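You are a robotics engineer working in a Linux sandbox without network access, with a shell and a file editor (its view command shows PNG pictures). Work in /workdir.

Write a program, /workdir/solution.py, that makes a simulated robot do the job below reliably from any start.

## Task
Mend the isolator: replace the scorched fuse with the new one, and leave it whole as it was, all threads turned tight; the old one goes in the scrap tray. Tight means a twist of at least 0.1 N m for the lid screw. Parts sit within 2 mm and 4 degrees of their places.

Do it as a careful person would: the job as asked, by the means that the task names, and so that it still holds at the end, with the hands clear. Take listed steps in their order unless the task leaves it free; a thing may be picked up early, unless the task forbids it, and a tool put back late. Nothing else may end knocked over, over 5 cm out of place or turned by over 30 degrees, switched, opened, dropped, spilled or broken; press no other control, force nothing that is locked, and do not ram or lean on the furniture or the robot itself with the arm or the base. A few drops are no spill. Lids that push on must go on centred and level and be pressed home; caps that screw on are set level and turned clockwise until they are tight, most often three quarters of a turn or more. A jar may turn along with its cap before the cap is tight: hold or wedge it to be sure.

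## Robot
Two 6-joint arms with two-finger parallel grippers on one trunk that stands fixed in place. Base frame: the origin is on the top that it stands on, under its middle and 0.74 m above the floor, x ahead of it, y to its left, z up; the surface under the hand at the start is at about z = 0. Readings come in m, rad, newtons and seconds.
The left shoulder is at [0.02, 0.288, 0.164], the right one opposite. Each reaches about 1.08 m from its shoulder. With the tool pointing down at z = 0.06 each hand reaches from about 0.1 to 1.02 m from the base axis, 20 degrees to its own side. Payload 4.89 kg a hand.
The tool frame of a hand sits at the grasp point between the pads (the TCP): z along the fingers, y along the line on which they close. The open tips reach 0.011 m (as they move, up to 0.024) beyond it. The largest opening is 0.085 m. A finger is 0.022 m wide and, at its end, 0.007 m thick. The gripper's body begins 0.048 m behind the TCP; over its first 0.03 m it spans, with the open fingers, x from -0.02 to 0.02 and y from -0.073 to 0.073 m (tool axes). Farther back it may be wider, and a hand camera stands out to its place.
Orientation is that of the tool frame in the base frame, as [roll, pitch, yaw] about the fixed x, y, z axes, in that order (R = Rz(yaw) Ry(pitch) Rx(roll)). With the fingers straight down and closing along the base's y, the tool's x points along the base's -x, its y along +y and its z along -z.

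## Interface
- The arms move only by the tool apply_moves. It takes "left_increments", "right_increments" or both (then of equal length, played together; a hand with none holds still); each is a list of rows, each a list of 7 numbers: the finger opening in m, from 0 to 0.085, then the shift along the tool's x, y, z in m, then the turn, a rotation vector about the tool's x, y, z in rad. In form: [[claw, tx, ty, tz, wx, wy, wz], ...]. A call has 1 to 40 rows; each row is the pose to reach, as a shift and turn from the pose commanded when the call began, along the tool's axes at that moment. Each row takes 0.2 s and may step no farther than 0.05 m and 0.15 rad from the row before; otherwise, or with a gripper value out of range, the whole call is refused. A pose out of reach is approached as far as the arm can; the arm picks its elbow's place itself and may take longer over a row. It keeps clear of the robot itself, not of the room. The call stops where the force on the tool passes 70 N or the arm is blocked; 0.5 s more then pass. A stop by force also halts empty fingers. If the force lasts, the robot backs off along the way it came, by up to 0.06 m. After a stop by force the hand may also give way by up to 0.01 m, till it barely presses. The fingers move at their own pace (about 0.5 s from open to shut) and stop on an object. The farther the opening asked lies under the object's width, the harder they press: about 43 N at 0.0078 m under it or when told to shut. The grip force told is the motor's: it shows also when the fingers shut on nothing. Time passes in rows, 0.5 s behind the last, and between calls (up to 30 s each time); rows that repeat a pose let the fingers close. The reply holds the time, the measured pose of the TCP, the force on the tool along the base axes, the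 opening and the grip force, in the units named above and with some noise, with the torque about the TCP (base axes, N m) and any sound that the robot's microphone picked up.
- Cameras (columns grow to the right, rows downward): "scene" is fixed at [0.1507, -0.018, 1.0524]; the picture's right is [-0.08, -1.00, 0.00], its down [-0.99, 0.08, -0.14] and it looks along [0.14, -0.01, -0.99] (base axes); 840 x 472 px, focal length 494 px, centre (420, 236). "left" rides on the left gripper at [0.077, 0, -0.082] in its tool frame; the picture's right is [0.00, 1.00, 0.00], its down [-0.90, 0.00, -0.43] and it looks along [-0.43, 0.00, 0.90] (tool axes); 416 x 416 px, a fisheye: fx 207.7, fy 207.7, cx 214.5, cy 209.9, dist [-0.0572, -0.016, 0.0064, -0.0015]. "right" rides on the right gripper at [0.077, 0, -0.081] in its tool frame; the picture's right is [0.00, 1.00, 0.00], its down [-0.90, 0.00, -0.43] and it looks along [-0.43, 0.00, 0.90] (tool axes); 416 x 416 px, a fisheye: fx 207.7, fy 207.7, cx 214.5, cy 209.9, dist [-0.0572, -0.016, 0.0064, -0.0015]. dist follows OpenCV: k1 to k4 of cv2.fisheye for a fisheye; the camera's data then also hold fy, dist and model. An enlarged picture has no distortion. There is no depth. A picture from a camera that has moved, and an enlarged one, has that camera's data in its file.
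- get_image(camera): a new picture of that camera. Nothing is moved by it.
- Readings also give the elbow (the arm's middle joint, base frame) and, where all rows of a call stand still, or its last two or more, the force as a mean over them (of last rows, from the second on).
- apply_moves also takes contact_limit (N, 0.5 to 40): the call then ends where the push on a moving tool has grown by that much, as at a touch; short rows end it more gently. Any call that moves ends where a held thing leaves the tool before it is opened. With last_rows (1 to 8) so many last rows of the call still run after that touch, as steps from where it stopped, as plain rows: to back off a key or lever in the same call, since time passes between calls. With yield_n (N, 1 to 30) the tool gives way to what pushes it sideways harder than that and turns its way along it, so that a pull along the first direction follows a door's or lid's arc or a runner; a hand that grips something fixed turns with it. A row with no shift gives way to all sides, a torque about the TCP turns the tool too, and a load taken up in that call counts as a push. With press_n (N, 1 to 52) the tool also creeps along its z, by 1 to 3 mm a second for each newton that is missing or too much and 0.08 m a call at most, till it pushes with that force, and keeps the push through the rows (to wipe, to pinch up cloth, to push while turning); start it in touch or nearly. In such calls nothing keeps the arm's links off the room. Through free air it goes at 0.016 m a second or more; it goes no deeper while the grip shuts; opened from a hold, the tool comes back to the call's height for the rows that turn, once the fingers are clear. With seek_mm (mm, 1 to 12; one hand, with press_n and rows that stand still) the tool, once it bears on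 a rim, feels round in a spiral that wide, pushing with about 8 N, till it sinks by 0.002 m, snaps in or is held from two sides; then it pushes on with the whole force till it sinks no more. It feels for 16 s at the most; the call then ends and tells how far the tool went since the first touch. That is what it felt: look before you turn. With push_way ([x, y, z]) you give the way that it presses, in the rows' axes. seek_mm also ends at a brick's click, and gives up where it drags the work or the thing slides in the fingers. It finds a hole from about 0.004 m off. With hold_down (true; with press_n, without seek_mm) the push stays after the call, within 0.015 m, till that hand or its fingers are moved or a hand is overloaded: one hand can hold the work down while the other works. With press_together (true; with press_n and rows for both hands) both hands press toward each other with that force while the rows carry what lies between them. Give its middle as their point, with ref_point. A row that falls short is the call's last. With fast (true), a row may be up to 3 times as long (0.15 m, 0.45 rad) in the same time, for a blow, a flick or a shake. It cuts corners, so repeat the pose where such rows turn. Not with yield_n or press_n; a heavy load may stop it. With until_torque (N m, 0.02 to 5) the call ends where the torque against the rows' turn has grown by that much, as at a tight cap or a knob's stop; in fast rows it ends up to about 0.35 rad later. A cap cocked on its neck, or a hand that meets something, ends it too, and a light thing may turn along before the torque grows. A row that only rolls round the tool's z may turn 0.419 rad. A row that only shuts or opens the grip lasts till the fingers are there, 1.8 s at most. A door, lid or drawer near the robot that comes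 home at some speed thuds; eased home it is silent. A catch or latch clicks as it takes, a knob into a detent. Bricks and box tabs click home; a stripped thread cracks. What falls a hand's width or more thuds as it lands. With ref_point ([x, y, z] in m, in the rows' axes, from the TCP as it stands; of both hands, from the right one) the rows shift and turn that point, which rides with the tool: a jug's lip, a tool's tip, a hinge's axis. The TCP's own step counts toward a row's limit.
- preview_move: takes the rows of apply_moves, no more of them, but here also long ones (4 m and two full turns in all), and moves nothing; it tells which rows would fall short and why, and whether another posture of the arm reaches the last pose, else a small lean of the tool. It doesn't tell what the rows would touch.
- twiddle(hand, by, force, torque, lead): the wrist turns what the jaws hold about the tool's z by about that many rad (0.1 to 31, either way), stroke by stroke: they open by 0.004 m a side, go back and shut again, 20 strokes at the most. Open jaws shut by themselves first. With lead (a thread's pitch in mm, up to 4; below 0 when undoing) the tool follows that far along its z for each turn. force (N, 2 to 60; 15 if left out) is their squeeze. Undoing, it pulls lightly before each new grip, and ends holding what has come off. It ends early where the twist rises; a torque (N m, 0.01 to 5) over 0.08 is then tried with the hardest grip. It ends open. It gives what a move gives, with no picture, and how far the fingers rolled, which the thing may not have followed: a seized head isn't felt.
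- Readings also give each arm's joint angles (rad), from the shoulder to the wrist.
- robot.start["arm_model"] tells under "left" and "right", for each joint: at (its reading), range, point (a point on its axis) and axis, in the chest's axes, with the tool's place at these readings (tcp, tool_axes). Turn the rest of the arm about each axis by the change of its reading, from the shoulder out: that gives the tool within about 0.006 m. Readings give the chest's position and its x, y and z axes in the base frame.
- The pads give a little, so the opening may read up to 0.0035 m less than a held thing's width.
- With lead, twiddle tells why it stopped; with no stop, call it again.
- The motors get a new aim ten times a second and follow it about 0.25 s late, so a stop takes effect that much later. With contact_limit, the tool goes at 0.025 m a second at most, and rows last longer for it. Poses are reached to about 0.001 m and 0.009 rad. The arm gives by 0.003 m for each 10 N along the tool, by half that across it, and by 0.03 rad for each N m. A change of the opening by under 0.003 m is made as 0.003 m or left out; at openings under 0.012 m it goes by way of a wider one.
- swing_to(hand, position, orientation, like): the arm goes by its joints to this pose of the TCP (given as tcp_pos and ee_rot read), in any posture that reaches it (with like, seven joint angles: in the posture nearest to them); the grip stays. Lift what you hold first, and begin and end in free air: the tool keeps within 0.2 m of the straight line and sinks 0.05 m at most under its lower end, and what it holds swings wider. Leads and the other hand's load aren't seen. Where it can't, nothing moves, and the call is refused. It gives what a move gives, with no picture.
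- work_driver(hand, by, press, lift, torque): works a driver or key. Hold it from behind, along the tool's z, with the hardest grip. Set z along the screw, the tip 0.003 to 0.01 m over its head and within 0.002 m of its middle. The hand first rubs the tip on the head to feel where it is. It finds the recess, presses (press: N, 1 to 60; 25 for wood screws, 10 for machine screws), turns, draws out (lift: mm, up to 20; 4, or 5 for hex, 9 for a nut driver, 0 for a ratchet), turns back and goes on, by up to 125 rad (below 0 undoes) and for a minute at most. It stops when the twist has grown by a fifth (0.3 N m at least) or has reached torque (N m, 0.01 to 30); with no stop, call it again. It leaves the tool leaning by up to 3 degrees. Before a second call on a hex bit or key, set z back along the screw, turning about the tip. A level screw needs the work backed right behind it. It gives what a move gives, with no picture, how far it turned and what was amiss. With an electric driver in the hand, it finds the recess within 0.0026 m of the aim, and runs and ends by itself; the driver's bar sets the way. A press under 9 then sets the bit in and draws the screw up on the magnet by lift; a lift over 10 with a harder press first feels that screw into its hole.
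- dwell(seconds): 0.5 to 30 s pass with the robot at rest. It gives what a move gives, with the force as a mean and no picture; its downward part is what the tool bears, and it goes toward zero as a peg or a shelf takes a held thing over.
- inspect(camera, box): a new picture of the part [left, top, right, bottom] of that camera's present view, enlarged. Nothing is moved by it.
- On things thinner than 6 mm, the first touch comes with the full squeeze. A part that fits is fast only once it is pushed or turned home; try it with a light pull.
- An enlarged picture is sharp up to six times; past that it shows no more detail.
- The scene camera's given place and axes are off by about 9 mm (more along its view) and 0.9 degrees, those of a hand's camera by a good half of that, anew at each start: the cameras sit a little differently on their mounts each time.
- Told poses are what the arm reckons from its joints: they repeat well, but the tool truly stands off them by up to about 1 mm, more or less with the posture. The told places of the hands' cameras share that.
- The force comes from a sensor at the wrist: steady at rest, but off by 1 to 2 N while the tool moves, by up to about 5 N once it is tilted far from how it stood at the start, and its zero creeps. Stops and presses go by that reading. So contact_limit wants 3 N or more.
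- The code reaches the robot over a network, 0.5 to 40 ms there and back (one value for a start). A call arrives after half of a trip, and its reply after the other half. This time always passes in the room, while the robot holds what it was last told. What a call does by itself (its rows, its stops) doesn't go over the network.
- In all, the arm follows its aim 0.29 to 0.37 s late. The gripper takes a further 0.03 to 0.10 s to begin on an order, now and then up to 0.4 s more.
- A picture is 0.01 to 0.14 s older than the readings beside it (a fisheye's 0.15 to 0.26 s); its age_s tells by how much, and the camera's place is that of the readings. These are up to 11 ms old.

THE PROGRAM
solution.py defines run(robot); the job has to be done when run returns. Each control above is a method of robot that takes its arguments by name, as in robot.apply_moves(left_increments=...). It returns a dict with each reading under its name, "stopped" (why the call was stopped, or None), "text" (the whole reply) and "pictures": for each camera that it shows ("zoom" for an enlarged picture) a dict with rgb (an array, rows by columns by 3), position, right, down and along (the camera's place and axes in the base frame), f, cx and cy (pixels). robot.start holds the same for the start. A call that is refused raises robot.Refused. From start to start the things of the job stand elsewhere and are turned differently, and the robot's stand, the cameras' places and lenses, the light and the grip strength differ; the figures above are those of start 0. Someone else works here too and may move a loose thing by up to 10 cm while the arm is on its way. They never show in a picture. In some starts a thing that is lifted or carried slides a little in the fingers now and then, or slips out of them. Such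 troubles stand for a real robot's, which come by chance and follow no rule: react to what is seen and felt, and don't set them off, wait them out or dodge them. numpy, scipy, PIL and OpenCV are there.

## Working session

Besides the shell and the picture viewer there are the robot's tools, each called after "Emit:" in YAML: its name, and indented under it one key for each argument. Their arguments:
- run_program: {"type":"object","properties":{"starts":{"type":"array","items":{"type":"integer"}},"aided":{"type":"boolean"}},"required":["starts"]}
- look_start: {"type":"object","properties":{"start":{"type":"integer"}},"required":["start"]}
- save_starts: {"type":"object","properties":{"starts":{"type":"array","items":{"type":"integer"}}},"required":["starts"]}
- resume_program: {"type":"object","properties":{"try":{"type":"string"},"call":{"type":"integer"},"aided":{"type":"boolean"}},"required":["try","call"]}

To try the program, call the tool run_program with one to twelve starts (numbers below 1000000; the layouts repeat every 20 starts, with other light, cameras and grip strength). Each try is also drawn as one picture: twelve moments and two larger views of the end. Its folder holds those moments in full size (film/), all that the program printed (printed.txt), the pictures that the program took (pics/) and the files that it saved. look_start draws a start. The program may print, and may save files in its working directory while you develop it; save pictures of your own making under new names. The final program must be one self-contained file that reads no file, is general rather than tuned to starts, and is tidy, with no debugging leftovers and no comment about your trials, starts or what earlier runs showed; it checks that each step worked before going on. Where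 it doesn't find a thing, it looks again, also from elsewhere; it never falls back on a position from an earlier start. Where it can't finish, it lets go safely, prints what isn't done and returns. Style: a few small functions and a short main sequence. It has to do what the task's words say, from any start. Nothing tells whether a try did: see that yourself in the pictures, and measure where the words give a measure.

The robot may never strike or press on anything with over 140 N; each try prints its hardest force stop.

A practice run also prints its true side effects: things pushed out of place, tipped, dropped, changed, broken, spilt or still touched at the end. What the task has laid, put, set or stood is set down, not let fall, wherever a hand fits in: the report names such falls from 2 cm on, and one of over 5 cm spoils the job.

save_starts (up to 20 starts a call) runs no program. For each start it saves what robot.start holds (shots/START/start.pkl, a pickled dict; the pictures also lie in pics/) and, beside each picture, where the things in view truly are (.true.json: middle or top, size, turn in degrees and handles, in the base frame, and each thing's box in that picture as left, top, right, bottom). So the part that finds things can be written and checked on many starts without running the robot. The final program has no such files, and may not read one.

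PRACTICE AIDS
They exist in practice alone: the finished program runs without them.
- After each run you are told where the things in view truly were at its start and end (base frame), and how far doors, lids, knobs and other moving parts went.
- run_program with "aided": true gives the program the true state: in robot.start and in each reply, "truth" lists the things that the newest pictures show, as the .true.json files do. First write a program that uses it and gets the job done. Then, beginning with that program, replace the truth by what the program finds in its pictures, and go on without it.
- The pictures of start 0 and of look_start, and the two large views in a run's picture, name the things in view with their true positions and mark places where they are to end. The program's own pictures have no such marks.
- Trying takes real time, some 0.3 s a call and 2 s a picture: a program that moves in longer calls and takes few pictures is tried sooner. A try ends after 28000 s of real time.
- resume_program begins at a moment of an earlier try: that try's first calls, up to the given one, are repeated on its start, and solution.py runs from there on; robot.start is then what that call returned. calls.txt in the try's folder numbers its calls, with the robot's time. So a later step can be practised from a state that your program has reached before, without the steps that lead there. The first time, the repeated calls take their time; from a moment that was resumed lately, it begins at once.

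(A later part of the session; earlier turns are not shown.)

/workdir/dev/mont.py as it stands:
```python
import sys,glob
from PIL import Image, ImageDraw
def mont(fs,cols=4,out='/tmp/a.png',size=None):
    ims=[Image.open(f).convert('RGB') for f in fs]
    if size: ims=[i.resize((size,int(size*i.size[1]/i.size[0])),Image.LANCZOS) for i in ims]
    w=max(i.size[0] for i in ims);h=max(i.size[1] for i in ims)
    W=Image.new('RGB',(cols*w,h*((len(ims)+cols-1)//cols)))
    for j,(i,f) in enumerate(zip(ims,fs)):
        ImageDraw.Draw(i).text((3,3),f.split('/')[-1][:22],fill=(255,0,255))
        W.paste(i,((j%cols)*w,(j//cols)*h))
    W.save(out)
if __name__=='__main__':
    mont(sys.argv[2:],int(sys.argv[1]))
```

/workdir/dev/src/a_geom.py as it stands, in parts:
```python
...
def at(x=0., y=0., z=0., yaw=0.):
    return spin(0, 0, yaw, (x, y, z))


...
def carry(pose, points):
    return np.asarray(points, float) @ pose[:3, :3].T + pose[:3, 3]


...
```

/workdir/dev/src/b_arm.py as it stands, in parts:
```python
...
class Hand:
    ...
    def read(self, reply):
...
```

Emit:
run_program:
  starts: [0]
  aided: true

```text
start 0: the program ran to its end; ended at 63 s after 43 calls; force stops 0; side effects: none; picture: runs/019_start0/film.png
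truly, at the start (base frame, m): isolator middle [0.219, -0.066, 0.026], turned -84.0 degrees; isolator lid middle [0.225, -0.065, 0.059], turned -84.0 degrees; new fuse middle [0.46, -0.15, 0.011], turned -80.0 degrees; lid screw middle [0.216, 0.023, 0.049], turned -84.0 degrees; lid screw middle [0.235, -0.152, 0.049], turned -84.0 degrees; orange service plug middle [0.231, -0.113, 0.057], turned -84.0 degrees; scrap top [0.37, 0.185, 0.004], turned -88.0 degrees; electric cross screwdriver middle [0.434, -0.406, 0.159], turned -72.0 degrees; way bar (green end pushed in: it drives in; red: o middle [0.429, -0.407, 0.108], slid to 0.005 (shut -0.005, open 0.005); leaflet middle [0.692, -0.159, 0.133], turned -90.0 degrees; electric cross screwdriver shaft middle [0.435, -0.406, 0.055], turned to -0.0 degrees (shut 0.0, open 360.0); tool block middle [0.435, -0.405, 0.035], turned -72.0 degrees; fuse rest middle [0.4, -0.255, 0.009], turned -87.0 degrees; scrap tray middle [0.37, 0.185, 0.011], turned -88.0 degrees; screw stand middle [0.315, -0.255, 0.009], turned -92.0 degrees
truly, at the end (base frame, m): isolator middle [0.219, -0.066, 0.026], turned -84.0 degrees; isolator lid middle [0.225, -0.065, 0.059], turned -84.0 degrees; new fuse middle [0.46, -0.15, 0.011], turned -80.0 degrees; lid screw middle [0.216, 0.023, 0.049], turned -84.0 degrees; lid screw middle [0.235, -0.152, 0.049], turned -84.0 degrees; orange service plug middle [0.231, -0.113, 0.057], turned -84.0 degrees; scrap top [0.37, 0.185, 0.004], turned -88.0 degrees; electric cross screwdriver middle [0.434, -0.406, 0.159], turned -72.0 degrees; way bar (green end pushed in: it drives in; red: o middle [0.429, -0.407, 0.108], slid to 0.005 (shut -0.005, open 0.005); electric cross screwdriver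 shaft middle [0.435, -0.406, 0.055], turned to -0.0 degrees (shut 0.0, open 360.0); tool block middle [0.435, -0.405, 0.035], turned -72.0 degrees; fuse rest middle [0.4, -0.255, 0.009], turned -87.0 degrees; screw stand middle [0.315, -0.255, 0.009], turned -92.0 degrees; leaflet middle [0.692, -0.159, 0.133], turned -90.0 degrees
truly, parts that move: way bar (green end pushed in: it drives in; red: o slides from -5 (shut) to 5 (open) mm: 5 at the start, 5 to 5 on the way, 5 at the end; electric cross screwdriver shaft turns from 0 (shut) to 360 (open) degrees: -0 at the start, -0 to -0 on the way, -0 at the end
```

```bash
cd /workdir; ls runs/019* runs/019*/pics | tr '\n' ' '
```

```text
runs/019_start0: calls.txt film film.png log.pkl pics printed.txt solution.py  runs/019_start0/pics: 000_left.json 000_left.png 000_right.json 000_right.png 000_scene.json 000_scene.png 006_right.json 006_right.png 009_right.json 009_right.png 011_right.json 011_right.png 014_right.json 014_right.png 015_zoom.json 015_zoom.png 017_right.json 017_right.png 018_zoom.json 018_zoom.png 022_right.json 022_right.png 023_zoom.json 023_zoom.png 026_right.json 026_right.png 027_zoom.json 027_zoom.png 032_right.json 032_right.png 033_zoom.json 033_zoom.png 038_right.json 038_right.png 039_zoom.json 039_zoom.png 044_right.json 044_right.png 045_zoom.json 045_zoom.png 050_right.json 050_right.png 051_zoom.json 051_zoom.png 
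```

Emit:
run_program:
  starts: [1,6,7,12,14,16,19]
  aided: true

```text
start 1: the program ran to its end; ended at 61 s after 43 calls; force stops 0; side effects: none; picture: runs/020_start1/film.png
truly, at the start (base frame, m): isolator middle [0.201, -0.115, 0.026], turned -149.0 degrees; isolator lid middle [0.205, -0.12, 0.059], turned -149.0 degrees; new fuse middle [0.45, -0.232, 0.011], turned 31.0 degrees; lid screw middle [0.28, -0.075, 0.049], turned -149.0 degrees; lid screw middle [0.129, -0.166, 0.049], turned -149.0 degrees; orange service plug middle [0.164, -0.145, 0.057], turned -149.0 degrees; scrap top [0.32, 0.135, 0.004], turned -88.0 degrees; leaflet middle [0.645, -0.05, 0.133], turned -90.0 degrees; electric cross screwdriver middle [0.219, -0.465, 0.159], turned -105.0 degrees; way bar (green end pushed in: it drives in; red: o middle [0.215, -0.464, 0.108], slid to 0.005 (shut -0.005, open 0.005); tool block middle [0.22, -0.465, 0.035], turned -105.0 degrees; fuse rest middle [0.35, -0.305, 0.009], turned -87.0 degrees; screw stand middle [0.265, -0.305, 0.009], turned -92.0 degrees; return tags bin middle [0.695, 0.41, 0.04], turned -88.0 degrees; scrap tray middle [0.32, 0.135, 0.011], turned -88.0 degrees
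truly, at the end (base frame, m): isolator middle [0.201, -0.115, 0.026], turned -149.0 degrees; isolator lid middle [0.205, -0.12, 0.059], turned -149.0 degrees; new fuse middle [0.45, -0.232, 0.011], turned 31.0 degrees; lid screw middle [0.28, -0.075, 0.049], turned -149.0 degrees; lid screw middle [0.129, -0.166, 0.049], turned -149.0 degrees; orange service plug middle [0.164, -0.145, 0.057], turned -149.0 degrees; scrap top [0.32, 0.135, 0.004], turned -88.0 degrees; electric cross screwdriver middle [0.219, -0.465, 0.159], turned -105.0 degrees; way bar (green end pushed in: it drives in; red: o middle [0.215, -0.464, 0.108], slid to 0.005 (shut -0.005, open 0.005); tool block middle [0.22, -0.465, 0.035], turned -105.0 degrees; screw stand middle [0.265, -0.305, 0.009], turned -92.0 degrees; fuse rest middle [0.35, -0.305, 0.009], turned -87.0 degrees
truly, parts that move: way bar (green end pushed in: it drives in; red: o slides from -5 (shut) to 5 (open) mm: 5 at the start, 5 to 5 on the way, 5 at the end; electric cross screwdriver shaft turns from 0 (shut) to 360 (open) degrees: -0 at the start, -0 to -0 on the way, -0 at the end

start 6: the program ran to its end; ended at 64 s after 43 calls; force stops 0; side effects: none; picture: runs/020_start6/film.png
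truly, at the start (base frame, m): isolator middle [0.154, -0.144, 0.026], turned -102.0 degrees; isolator lid middle [0.16, -0.145, 0.059], turned -102.0 degrees; new fuse middle [0.385, -0.212, 0.011], turned -149.0 degrees; lid screw middle [0.179, -0.059, 0.049], turned -102.0 degrees; lid screw middle [0.141, -0.231, 0.049], turned -102.0 degrees; orange service plug middle [0.15, -0.192, 0.057], turned -102.0 degrees; scrap top [0.27, 0.085, 0.004], turned -88.0 degrees; electric cross screwdriver middle [0.31, -0.48, 0.159], turned -72.0 degrees; way bar (green end pushed in: it drives in; red: o middle [0.306, -0.481, 0.108], slid to 0.005 (shut -0.005, open 0.005); leaflet middle [0.594, -0.159, 0.133], turned -91.0 degrees; electric cross screwdriver shaft middle [0.311, -0.48, 0.055], turned to -0.0 degrees (shut 0.0, open 360.0); scrap tray middle [0.27, 0.085, 0.011], turned -88.0 degrees; tool block middle [0.311, -0.48, 0.035], turned -72.0 degrees; fuse rest middle [0.3, -0.355, 0.009], turned -87.0 degrees
truly, at the end (base frame, m): isolator middle [0.154, -0.144, 0.026], turned -102.0 degrees; isolator lid middle [0.16, -0.145, 0.059], turned -102.0 degrees; new fuse middle [0.385, -0.212, 0.011], turned -149.0 degrees; lid screw middle [0.179, -0.059, 0.049], turned -102.0 degrees; lid screw middle [0.141, -0.231, 0.049], turned -102.0 degrees; orange service plug middle [0.15, -0.192, 0.057], turned -102.0 degrees; scrap top [0.27, 0.085, 0.004], turned -88.0 degrees; electric cross screwdriver middle [0.31, -0.48, 0.159], turned -72.0 degrees; way bar (green end pushed in: it drives in; red: o middle [0.306, -0.481, 0.108], slid to 0.005 (shut -0.005, open 0.005); electric cross screwdriver shaft middle [0.311, -0.48, 0.055], turned to -0.0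 degrees (shut 0.0, open 360.0); tool block middle [0.311, -0.48, 0.035], turned -72.0 degrees; fuse rest middle [0.3, -0.355, 0.009], turned -87.0 degrees; screw stand middle [0.215, -0.355, 0.009], turned -92.0 degrees; return tags bin middle [0.645, 0.36, 0.04], turned -88.0 degrees; leaflet middle [0.594, -0.159, 0.133], turned -91.0 degrees
truly, parts that move: way bar (green end pushed in: it drives in; red: o slides from -5 (shut) to 5 (open) mm: 5 at the start, 5 to 5 on the way, 5 at the end; electric cross screwdriver shaft turns from 0 (shut) to 360 (open) degrees: -0 at the start, -0 to -0 on the way, -0 at the end

start 7: the program ran to its end; ended at 61 s after 43 calls; force stops 0; side effects: none; picture: runs/020_start7/film.png
truly, at the start (base frame, m): isolator middle [0.308, -0.137, 0.026], turned -19.0 degrees; isolator lid middle [0.31, -0.131, 0.059], turned -19.0 degrees; new fuse middle [0.411, -0.443, 0.011], turned -136.0 degrees; lid screw middle [0.227, -0.102, 0.049], turned -19.0 degrees; lid screw middle [0.393, -0.16, 0.049], turned -19.0 degrees; orange service plug middle [0.355, -0.146, 0.057], turned -19.0 degrees; scrap top [0.37, 0.135, 0.004], turned -88.0 degrees; electric cross screwdriver middle [0.306, -0.442, 0.159], turned -73.0 degrees; leaflet middle [0.655, -0.124, 0.133], turned -91.0 degrees; scrap tray middle [0.37, 0.135, 0.011], turned -88.0 degrees; electric cross screwdriver shaft middle [0.307, -0.442, 0.055], turned to -0.0 degrees (shut 0.0, open 360.0); fuse rest middle [0.4, -0.305, 0.009], turned -87.0 degrees; tool block middle [0.307, -0.442, 0.035], turned -73.0 degrees
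truly, at the end (base frame, m): isolator middle [0.308, -0.137, 0.026], turned -19.0 degrees; isolator lid middle [0.31, -0.131, 0.059], turned -19.0 degrees; new fuse middle [0.411, -0.443, 0.011], turned -136.0 degrees; lid screw middle [0.227, -0.102, 0.049], turned -19.0 degrees; lid screw middle [0.393, -0.16, 0.049], turned -19.0 degrees; orange service plug middle [0.355, -0.146, 0.057], turned -19.0 degrees; scrap top [0.37, 0.135, 0.004], turned -88.0 degrees; electric cross screwdriver middle [0.306, -0.442, 0.159], turned -73.0 degrees; way bar (green end pushed in: it drives in; red: o middle [0.302, -0.444, 0.108], slid to 0.005 (shut -0.005, open 0.005); tool block middle [0.307, -0.442, 0.035], turned -73.0 degrees; screw stand middle [0.315, -0.305, 0.009], turned -92.0 degrees; fuse rest middle [0.4, -0.305, 0.009], turned -87.0 degrees
truly, parts that move: electric cross screwdriver shaft turns from 0 (shut) to 360 (open) degrees: -0 at the start, -0 to -0 on the way, -0 at the end; way bar (green end pushed in: it drives in; red: o slides from -5 (shut) to 5 (open) mm: 5 at the start, 5 to 5 on the way, 5 at the end

start 12: the program ran to its end; ended at 63 s after 44 calls; force stops 0; side effects: none; picture: runs/020_start12/film.png
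truly, at the start (base frame, m): isolator middle [0.426, -0.039, 0.026], turned -110.0 degrees; isolator lid middle [0.432, -0.041, 0.059], turned -110.0 degrees; new fuse middle [0.373, -0.189, 0.011], turned 30.0 degrees; lid screw middle [0.463, 0.041, 0.049], turned -110.0 degrees; lid screw middle [0.402, -0.124, 0.049], turned -110.0 degrees; orange service plug middle [0.416, -0.086, 0.057], turned -110.0 degrees; scrap top [0.37, 0.185, 0.004], turned -88.0 degrees; leaflet middle [0.689, -0.122, 0.133], turned -90.0 degrees; fuse rest middle [0.41, -0.295, 0.009], turned -68.0 degrees; scrap tray middle [0.37, 0.185, 0.011], turned -88.0 degrees; screw stand middle [0.315, -0.255, 0.009], turned -92.0 degrees; electric cross screwdriver middle [0.244, -0.431, 0.159], turned -114.0 degrees; way bar (green end pushed in: it drives in; red: o middle [0.24, -0.429, 0.108], slid to 0.005 (shut -0.005, open 0.005); tool block middle [0.245, -0.432, 0.035], turned -114.0 degrees; return tags bin middle [0.745, 0.46, 0.04], turned -88.0 degrees
truly, at the end (base frame, m): isolator middle [0.426, -0.039, 0.026], turned -110.0 degrees; isolator lid middle [0.432, -0.041, 0.059], turned -110.0 degrees; new fuse middle [0.373, -0.189, 0.011], turned 30.0 degrees; lid screw middle [0.463, 0.041, 0.049], turned -110.0 degrees; lid screw middle [0.402, -0.124, 0.049], turned -110.0 degrees; orange service plug middle [0.416, -0.086, 0.057], turned -110.0 degrees; scrap top [0.37, 0.185, 0.004], turned -88.0 degrees; electric cross screwdriver middle [0.244, -0.431, 0.159], turned -114.0 degrees; way bar (green end pushed in: it drives in; red: o middle [0.24, -0.429, 0.108], slid to 0.005 (shut -0.005, open 0.005); tool block middle [0.245, -0.432, 0.035], turned -114.0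 degrees; screw stand middle [0.315, -0.255, 0.009], turned -92.0 degrees; fuse rest middle [0.41, -0.295, 0.009], turned -68.0 degrees
truly, parts that move: way bar (green end pushed in: it drives in; red: o slides from -5 (shut) to 5 (open) mm: 5 at the start, 5 to 5 on the way, 5 at the end; electric cross screwdriver shaft turns from 0 (shut) to 360 (open) degrees: -0 at the start, -0 to -0 on the way, -0 at the end

start 14: the program ran to its end; ended at 59 s after 43 calls; force stops 0; side effects: none; picture: runs/020_start14/film.png
truly, at the start (base frame, m): isolator middle [0.313, -0.09, 0.026], turned -88.0 degrees; isolator lid middle [0.319, -0.09, 0.059], turned -88.0 degrees; lid screw middle [0.317, -0.002, 0.049], turned -88.0 degrees; lid screw middle [0.322, -0.178, 0.049], turned -88.0 degrees; orange service plug middle [0.32, -0.138, 0.057], turned -88.0 degrees; scrap top [0.32, 0.135, 0.004], turned -88.0 degrees; leaflet middle [0.527, -0.136, 0.133], turned -94.0 degrees; scrap tray middle [0.32, 0.135, 0.011], turned -88.0 degrees; return tags bin middle [0.695, 0.41, 0.04], turned -88.0 degrees; fuse rest middle [0.35, -0.305, 0.009], turned -87.0 degrees
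truly, at the end (base frame, m): isolator middle [0.313, -0.09, 0.026], turned -88.0 degrees; isolator lid middle [0.319, -0.09, 0.059], turned -88.0 degrees; new fuse middle [0.173, -0.097, 0.011], turned -85.0 degrees; lid screw middle [0.317, -0.002, 0.049], turned -88.0 degrees; lid screw middle [0.322, -0.178, 0.049], turned -88.0 degrees; orange service plug middle [0.32, -0.138, 0.057], turned -88.0 degrees; scrap top [0.32, 0.135, 0.004], turned -88.0 degrees; electric cross screwdriver middle [0.248, -0.468, 0.159], turned -84.0 degrees; way bar (green end pushed in: it drives in; red: o middle [0.243, -0.468, 0.108], slid to 0.005 (shut -0.005, open 0.005); tool block middle [0.249, -0.468, 0.035], turned -84.0 degrees; screw stand middle [0.265, -0.305, 0.009], turned -92.0 degrees; fuse rest middle [0.35, -0.305, 0.009], turned -87.0 degrees; leaflet middle [0.527, -0.136, 0.133], turned -94.0 degrees
truly, parts that move: way bar (green end pushed in: it drives in; red: o slides from -5 (shut) to 5 (open) mm: 5 at the start, 5 to 5 on the way, 5 at the end; electric cross screwdriver shaft turns from 0 (shut) to 360 (open) degrees: -0 at the start, -0 to -0 on the way, -0 at the end

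start 16: the program ran to its end; ended at 58 s after 43 calls; force stops 0; side effects: none; picture: runs/020_start16/film.png
truly, at the start (base frame, m): isolator middle [0.269, -0.114, 0.026], turned -105.0 degrees; isolator lid middle [0.275, -0.115, 0.059], turned -105.0 degrees; new fuse middle [0.101, -0.041, 0.011], turned -80.0 degrees; lid screw middle [0.298, -0.03, 0.049], turned -105.0 degrees; lid screw middle [0.253, -0.2, 0.049], turned -105.0 degrees; orange service plug middle [0.263, -0.162, 0.057], turned -105.0 degrees; scrap top [0.22, 0.135, 0.004], turned -88.0 degrees; leaflet middle [0.528, -0.07, 0.133], turned -90.0 degrees; electric cross screwdriver middle [0.211, -0.453, 0.159], turned -109.0 degrees; way bar (green end pushed in: it drives in; red: o middle [0.207, -0.452, 0.108], slid to 0.005 (shut -0.005, open 0.005); fuse rest middle [0.25, -0.305, 0.009], turned -87.0 degrees; electric cross screwdriver shaft middle [0.212, -0.454, 0.055], turned to -0.0 degrees (shut 0.0, open 360.0)
truly, at the end (base frame, m): isolator middle [0.269, -0.114, 0.026], turned -105.0 degrees; isolator lid middle [0.275, -0.115, 0.059], turned -105.0 degrees; new fuse middle [0.101, -0.041, 0.011], turned -80.0 degrees; lid screw middle [0.298, -0.03, 0.049], turned -105.0 degrees; lid screw middle [0.253, -0.2, 0.049], turned -105.0 degrees; orange service plug middle [0.263, -0.162, 0.057], turned -105.0 degrees; scrap top [0.22, 0.135, 0.004], turned -88.0 degrees; electric cross screwdriver middle [0.211, -0.453, 0.159], turned -109.0 degrees; way bar (green end pushed in: it drives in; red: o middle [0.207, -0.452, 0.108], slid to 0.005 (shut -0.005, open 0.005); electric cross screwdriver shaft middle [0.212, -0.454, 0.055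], turned to -0.0 degrees (shut 0.0, open 360.0); tool block middle [0.212, -0.454, 0.035], turned -109.0 degrees; fuse rest middle [0.25, -0.305, 0.009], turned -87.0 degrees; screw stand middle [0.165, -0.305, 0.009], turned -92.0 degrees; return tags bin middle [0.595, 0.41, 0.04], turned -88.0 degrees
truly, parts that move: way bar (green end pushed in: it drives in; red: o slides from -5 (shut) to 5 (open) mm: 5 at the start, 5 to 5 on the way, 5 at the end; electric cross screwdriver shaft turns from 0 (shut) to 360 (open) degrees: -0 at the start, -0 to -0 on the way, -0 at the end

start 19: the program ran to its end; ended at 58 s after 43 calls; force stops 0; side effects: none; picture: runs/020_start19/film.png
truly, at the start (base frame, m): isolator middle [0.251, -0.098, 0.026], turned -111.0 degrees; isolator lid middle [0.258, -0.101, 0.059], turned -111.0 degrees; new fuse middle [0.059, -0.172, 0.011], turned 172.0 degrees; lid screw middle [0.289, -0.018, 0.049], turned -111.0 degrees; lid screw middle [0.226, -0.183, 0.049], turned -111.0 degrees; orange service plug middle [0.241, -0.145, 0.057], turned -111.0 degrees; scrap top [0.22, 0.135, 0.004], turned -88.0 degrees; leaflet middle [0.518, 0.001, 0.133], turned -80.0 degrees; electric cross screwdriver middle [0.253, -0.456, 0.159], turned -118.0 degrees; way bar (green end pushed in: it drives in; red: o middle [0.249, -0.454, 0.108], slid to 0.005 (shut -0.005, open 0.005); tool block middle [0.254, -0.457, 0.035], turned -118.0 degrees; fuse rest middle [0.25, -0.305, 0.009], turned -87.0 degrees; screw stand middle [0.165, -0.305, 0.009], turned -92.0 degrees
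truly, at the end (base frame, m): isolator middle [0.251, -0.098, 0.026], turned -111.0 degrees; isolator lid middle [0.258, -0.101, 0.059], turned -111.0 degrees; new fuse middle [0.059, -0.172, 0.011], turned 172.0 degrees; lid screw middle [0.289, -0.018, 0.049], turned -111.0 degrees; lid screw middle [0.226, -0.183, 0.049], turned -111.0 degrees; orange service plug middle [0.241, -0.145, 0.057], turned -111.0 degrees; scrap top [0.22, 0.135, 0.004], turned -88.0 degrees; electric cross screwdriver middle [0.253, -0.456, 0.159], turned -118.0 degrees; way bar (green end pushed in: it drives in; red: o middle [0.249, -0.454, 0.108], slid to 0.005 (shut -0.005, open 0.005); tool block middle [0.254, -0.457, 0.035], turned -118.0 degrees; fuse rest middle [0.25, -0.305, 0.009], turned -87.0 degrees; screw stand middle [0.165, -0.305, 0.009], turned -92.0 degrees; return tags bin middle [0.595, 0.41, 0.04], turned -88.0 degrees
truly, parts that move: way bar (green end pushed in: it drives in; red: o slides from -5 (shut) to 5 (open) mm: 5 at the start, 5 to 5 on the way, 5 at the end; electric cross screwdriver shaft turns from 0 (shut) to 360 (open) degrees: -0 at the start, -0 to -0 on the way, -0 at the end
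```

```bash
cd /workdir; python3 dev/mont.py 4 runs/019_start0/pics/{006,009,011,014}_right.png runs/019_start0/pics/*zoom.png
```

```text
(no output)
```

View /tmp/a.png

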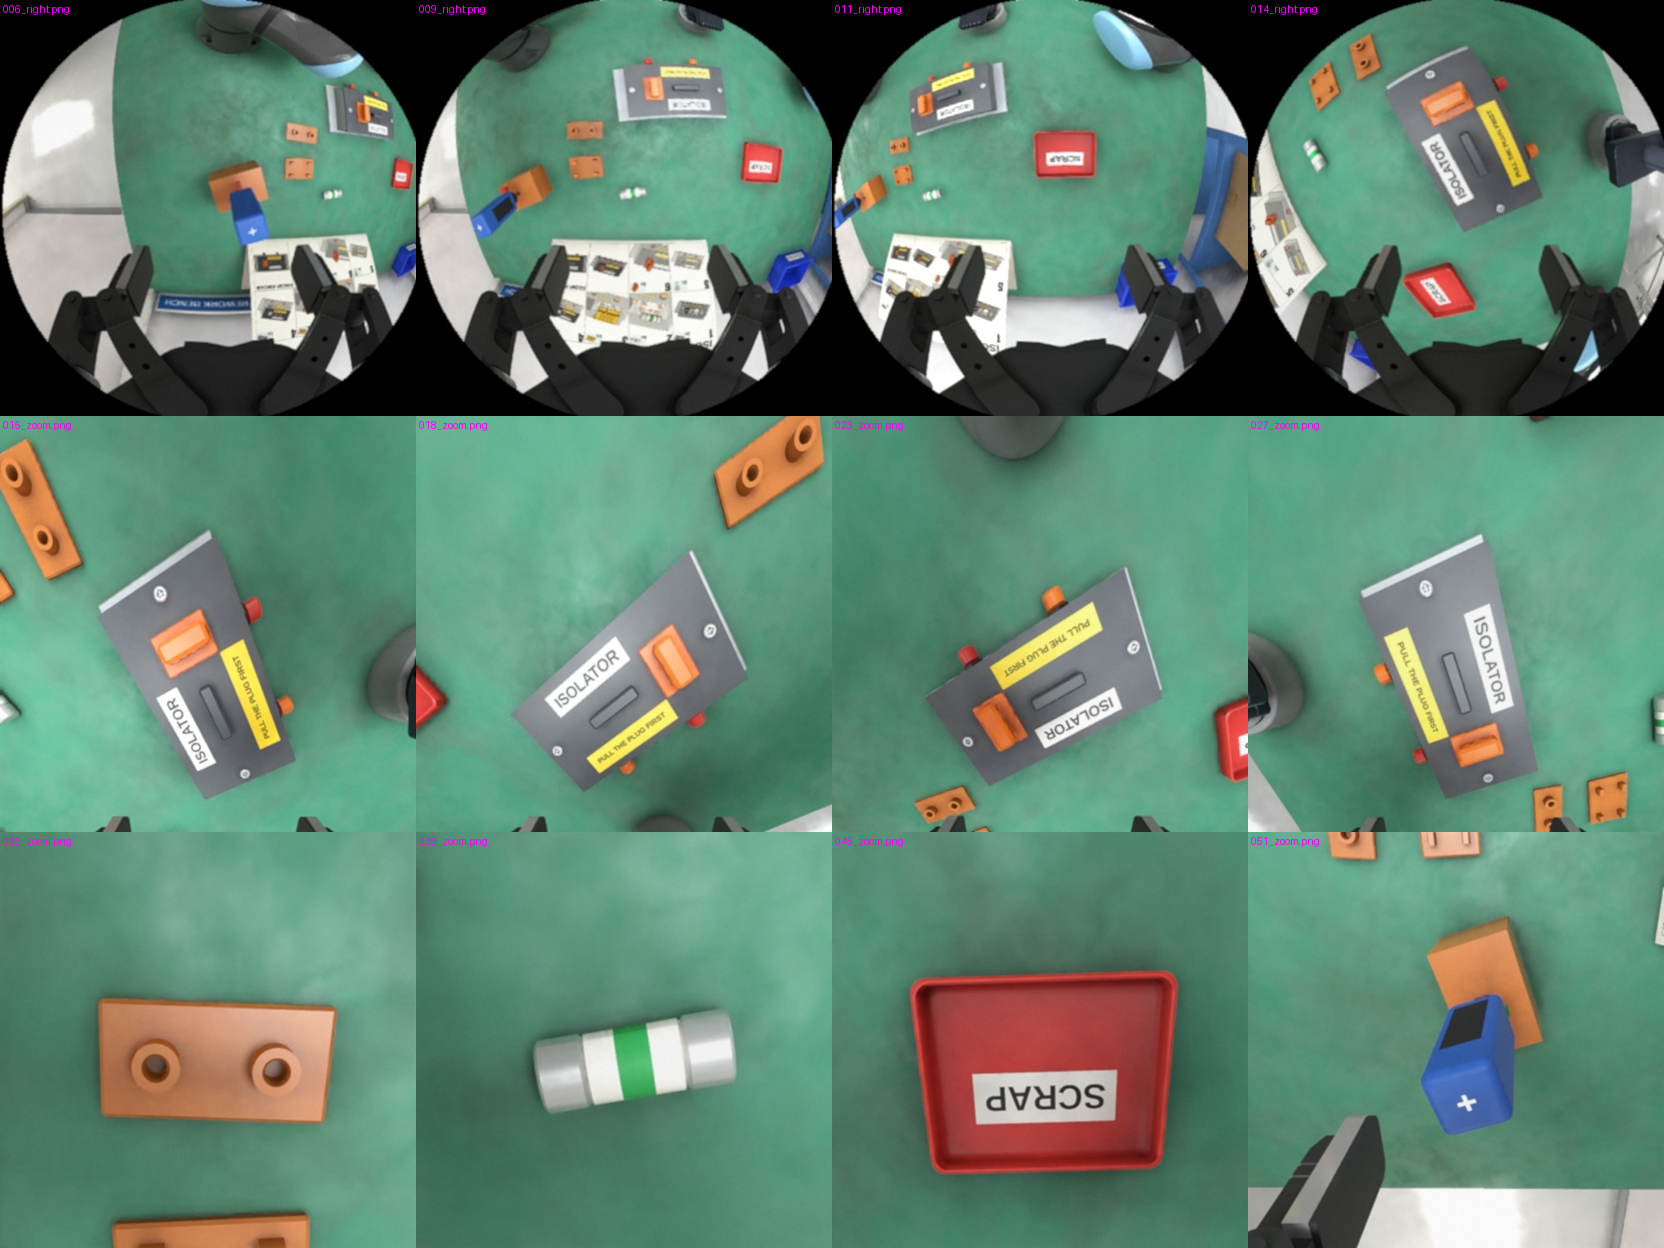

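```bash
cd /workdir; fs=""; for s in 1 6 12 16 19; do z=($(ls runs/020_start$s/pics/*zoom.png)); r=($(ls runs/020_start$s/pics/*right.png)); fs="$fs ${r[2]} ${z[0]} ${z[4]} ${z[5]} ${z[7]}"; done; python3 -c "
import sys; sys.path.insert(0,'dev'); from mont import mont; mont(sys.argv[1:],5,size=340)" $fs; cat runs/020*/printed.txt | cut -c1-300
```

```text
(no output)
```

View /tmp/a.png

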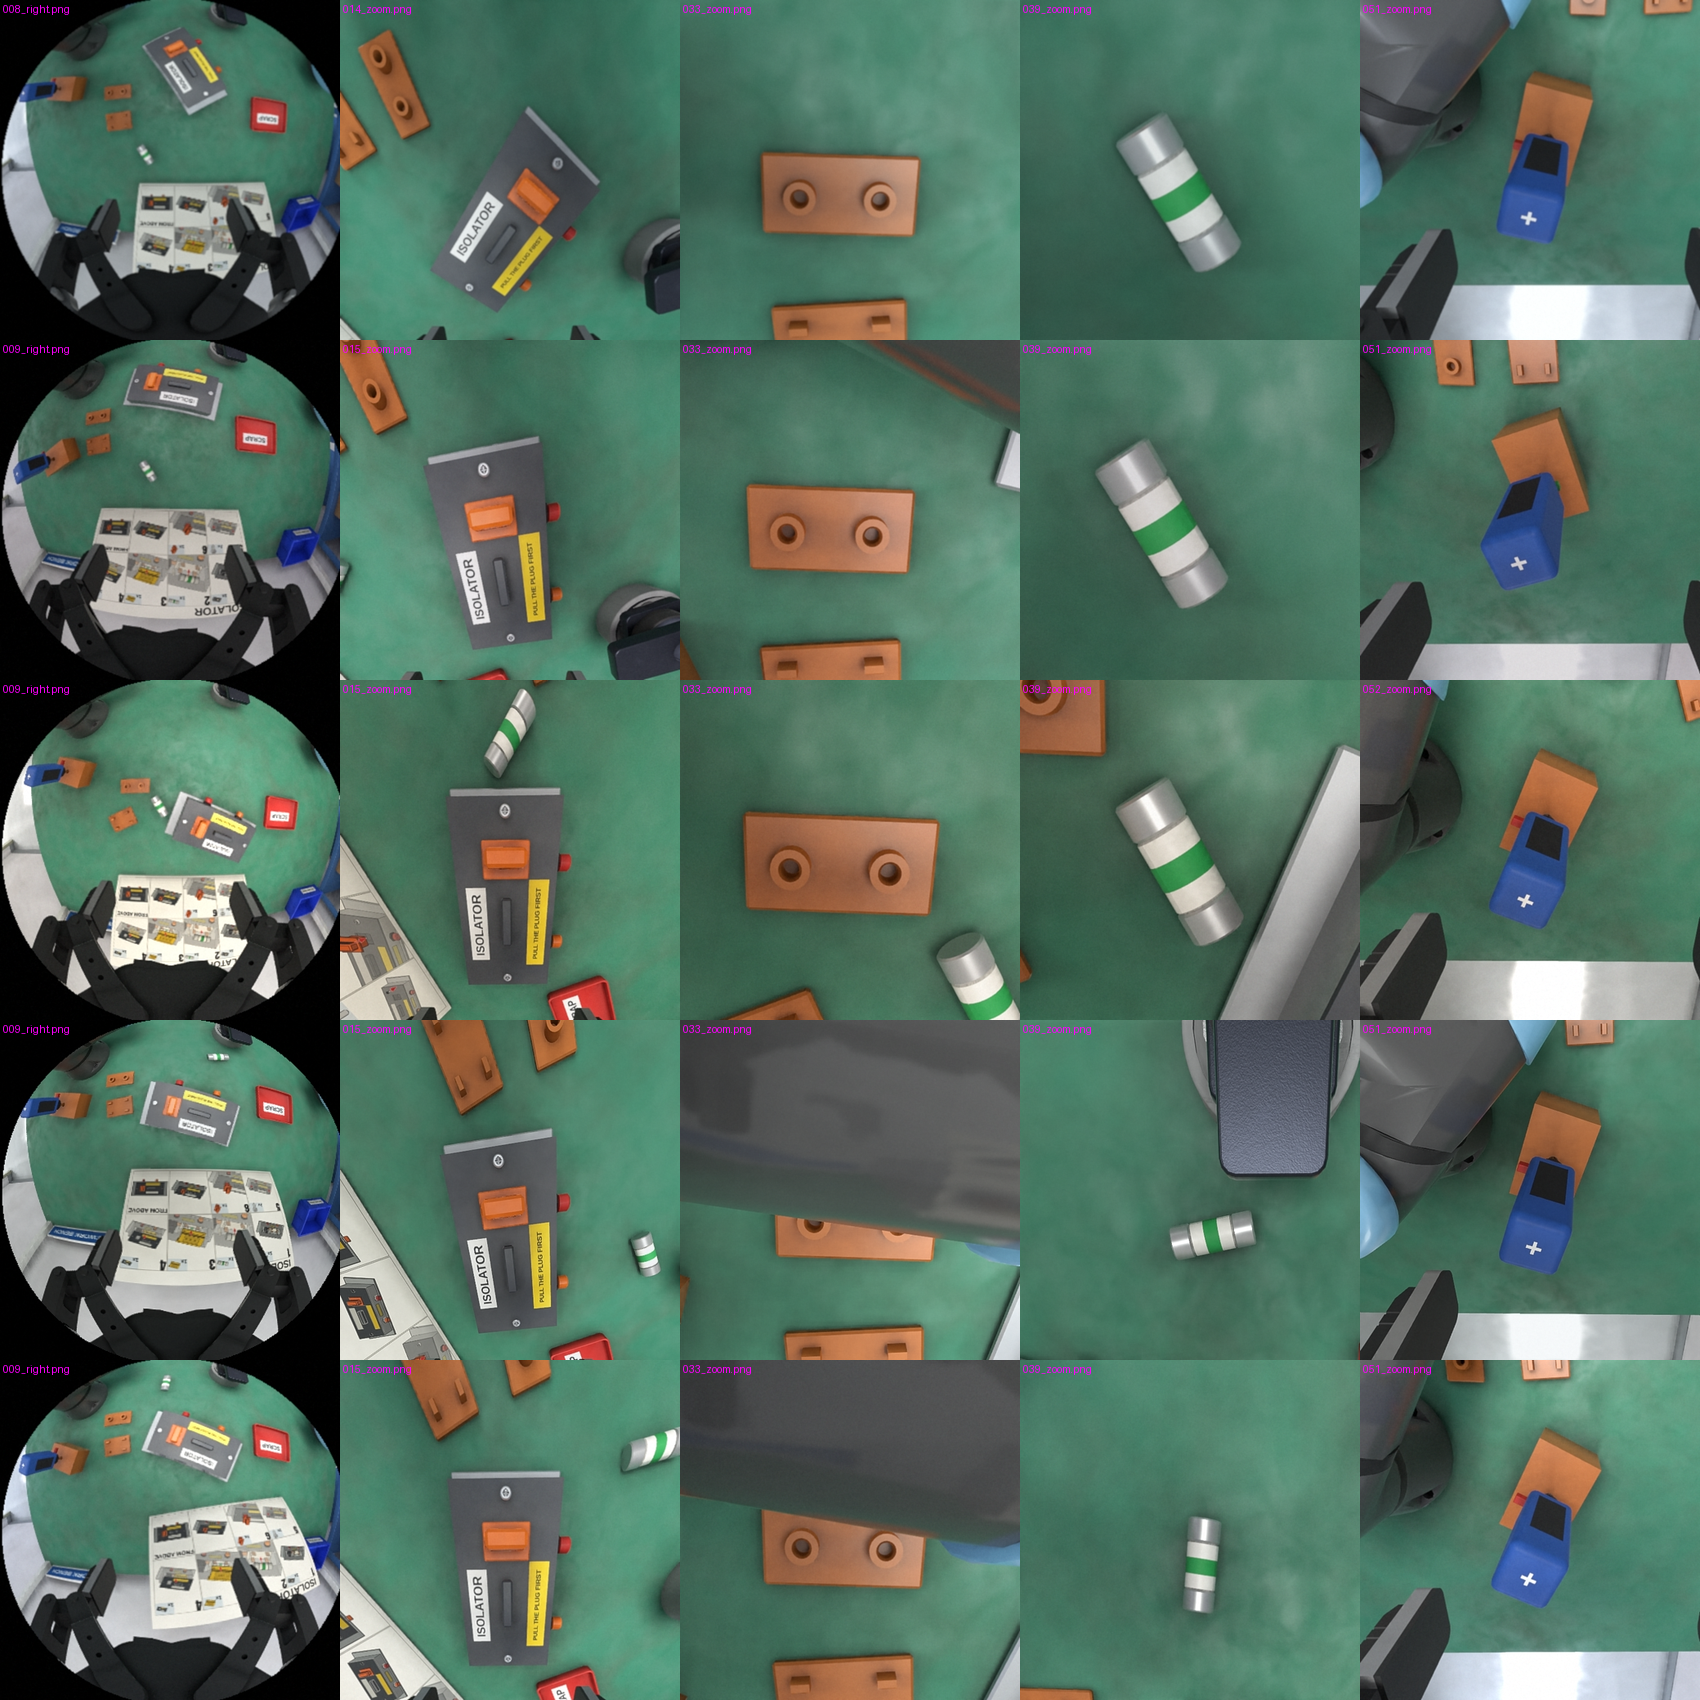

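```bash
cd /workdir/dev && cat > src/c_vision.py <<'E'


# ---------------------------------------------------------------- seeing

def ramp(value, low, high):
    return np.clip((value - low) / (high - low), 0, 1)


CONTRAST = {'orange': (1, -1, 0), 'red': (1, -1, 0), 'yellow': (0.5, 0.5, -1), 'blue': (-0.5, -0.5, 1),
            'pale': (1, 0, 0), 'dark': (0.5, -1, 0), 'other': (1, -1.5, 0.5), 'green': (-1, 1.5, -0.5)}


class Picture:
    """A hand camera's picture, placed by the hand's pose and the measured mounting error."""

    def __init__(self, data, hand_pose, mount):
        self.data, self.hand_pose = data, hand_pose.copy()
        self.rgb = cv2.GaussianBlur(data['rgb'].astype(np.float32), (0, 0), 0.7)
        told = np.eye(4)
        told[:3] = np.c_[data['right'], data['down'], data['along'], data['position']]
        self.told = inv(hand_pose) @ told
        self.place(mount)

    def place(self, mount):
        self.to_camera = inv(self.hand_pose @ self.told @ mount)

    def project(self, points):
        x, y, z = np.moveaxis(carry(self.to_camera, points), -1, 0)
        data, scale = self.data, 1 / np.maximum(z, 1e-3)
        if data.get('model') == 'fisheye':
            radius = np.hypot(x, y) + 1e-9
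            angle = np.arctan2(radius, z)
            scale = angle * np.polyval([*data['dist'][::-1], 1], angle ** 2) / radius
        return np.stack([data['f'] * x * scale + data['cx'], data.get('fy', data['f']) * y * scale + data['cy']], -1)


def sample(image, pixels, outside=0.):
    flat = pixels.reshape(-1, 2).astype(np.float32)
    flat = np.pad(flat, ((0, -len(flat) % 1024), (0, 0))).reshape(-1, 1024, 2)
    values = cv2.remap(image, flat, None, cv2.INTER_LINEAR, borderValue=outside)
    return values.ravel()[:pixels.size // 2].reshape(pixels.shape[:-1])
E
cat > util.py <<'E'
import glob,pickle,sys
src=''.join(open(f).read() for f in sorted(glob.glob('/workdir/dev/src/*.py')))
exec(compile(src,'core','exec'))
np.set_printoptions(precision=4, suppress=True, linewidth=200)
def load(run):
    L=pickle.load(open(glob.glob(f'/workdir/runs/{run}/log.pkl')[0],'rb'))
    for e in L:
        if 'pic' in e: e['pic']['rgb']=cv2.imdecode(np.frombuffer(e['pic']['rgb'],np.uint8),1)
    return L
def truths(L):
    T={}
    for e in L:
        for t in e.get('truth') or []: T[t['name']]=t
    return T
def tpose(t,z=0): return at(*t['centre'][:2],z,np.radians(t['yaw']))
def ortho(pic,pose,z,hx,hy,res=0.00025,grid=0.01):
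    xs,ys=np.arange(-hx,hx,res),np.arange(hy,-hy,-res); X,Y=np.meshgrid(xs,ys)
    u=pic.project(carry(pose,np.dstack([X,Y,np.full_like(X,z)]))).astype(np.float32)
    im=cv2.remap(pic.data['rgb'],u,None,cv2.INTER_LINEAR)
    if grid:
        for g in np.arange(-0.3,0.3,grid):
            c=(255,0,255) if abs(g/0.05-round(g/0.05))<1e-3 else (0,255,255)
            for h in np.arange(-0.3,0.3,grid):
                cv2.circle(im,(int(round((g+hx)/res)),int(round((hy-h)/res))),2 if abs(h)<1e-6 else 1,c,-1)
    return im
def show(ims,cols=4,out='/tmp/a.png'):
    h=max(i.shape[0] for i in ims); w=max(i.shape[1] for i in ims); rows=-(-len(ims)//cols)
    W=np.zeros((rows*h,cols*w,3),np.uint8)
    for k,i in enumerate(ims): W[k//cols*h:k//cols*h+i.shape[0],k%cols*w:k%cols*w+i.shape[1]]=i
    cv2.imwrite(out,W[...,::-1])
E
cat > /tmp/x.py <<'E'
exec(open('/workdir/dev/util.py').read())
L=load('019_start0'); T=truths(L); P=tpose(T['isolator lid'])
for e in L[3:6]: print(e['tag'],{k:np.round(v,4) for k,v in e['pic'].items() if k not in('rgb','model')})
ims=[ortho(Picture(e['pic'],e['pose'],np.eye(4)),P,0.055,0.125,0.075,0.0003) for e in L if e['tag']=='cal']
show(ims,2)
E
python3 /tmp/x.py
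```

```text
cal_w {'position': array([ 0.2186, -0.0908,  0.2807]), 'right': array([-0.9346,  0.3557,  0.0028]), 'down': array([0.3224, 0.8437, 0.4293]), 'along': array([ 0.1503,  0.4021, -0.9032]), 'f': np.float64(207.7), 'cx': np.float64(214.5), 'cy': np.float64(209.9), 'fy': np.float64(207.7), 'dist': array([-0.0572, -0.016 ,  0.0064, -0.0015]), 'age_s': np.float64(0.217)}
cal {'position': array([ 0.2186, -0.0908,  0.2807]), 'right': array([-0.9346,  0.3558,  0.0028]), 'down': array([0.3224, 0.8437, 0.4292]), 'along': array([ 0.1503,  0.4021, -0.9032]), 'f': np.float64(225.2), 'cx': np.float64(203.2), 'cy': np.float64(359.1), 'age_s': np.float64(0.224)}
cal_w {'position': array([ 0.2485, -0.0772,  0.2808]), 'right': array([-0.5155, -0.8569, -0.0009]), 'down': array([-0.7739,  0.465 ,  0.43  ]), 'along': array([-0.3681,  0.2223, -0.9029]), 'f': np.float64(207.7), 'cx': np.float64(214.5), 'cy': np.float64(209.9), 'fy': np.float64(207.7), 'dist': array([-0.0572, -0.016 ,  0.0064, -0.0015]), 'age_s': np.float64(0.226)}
```

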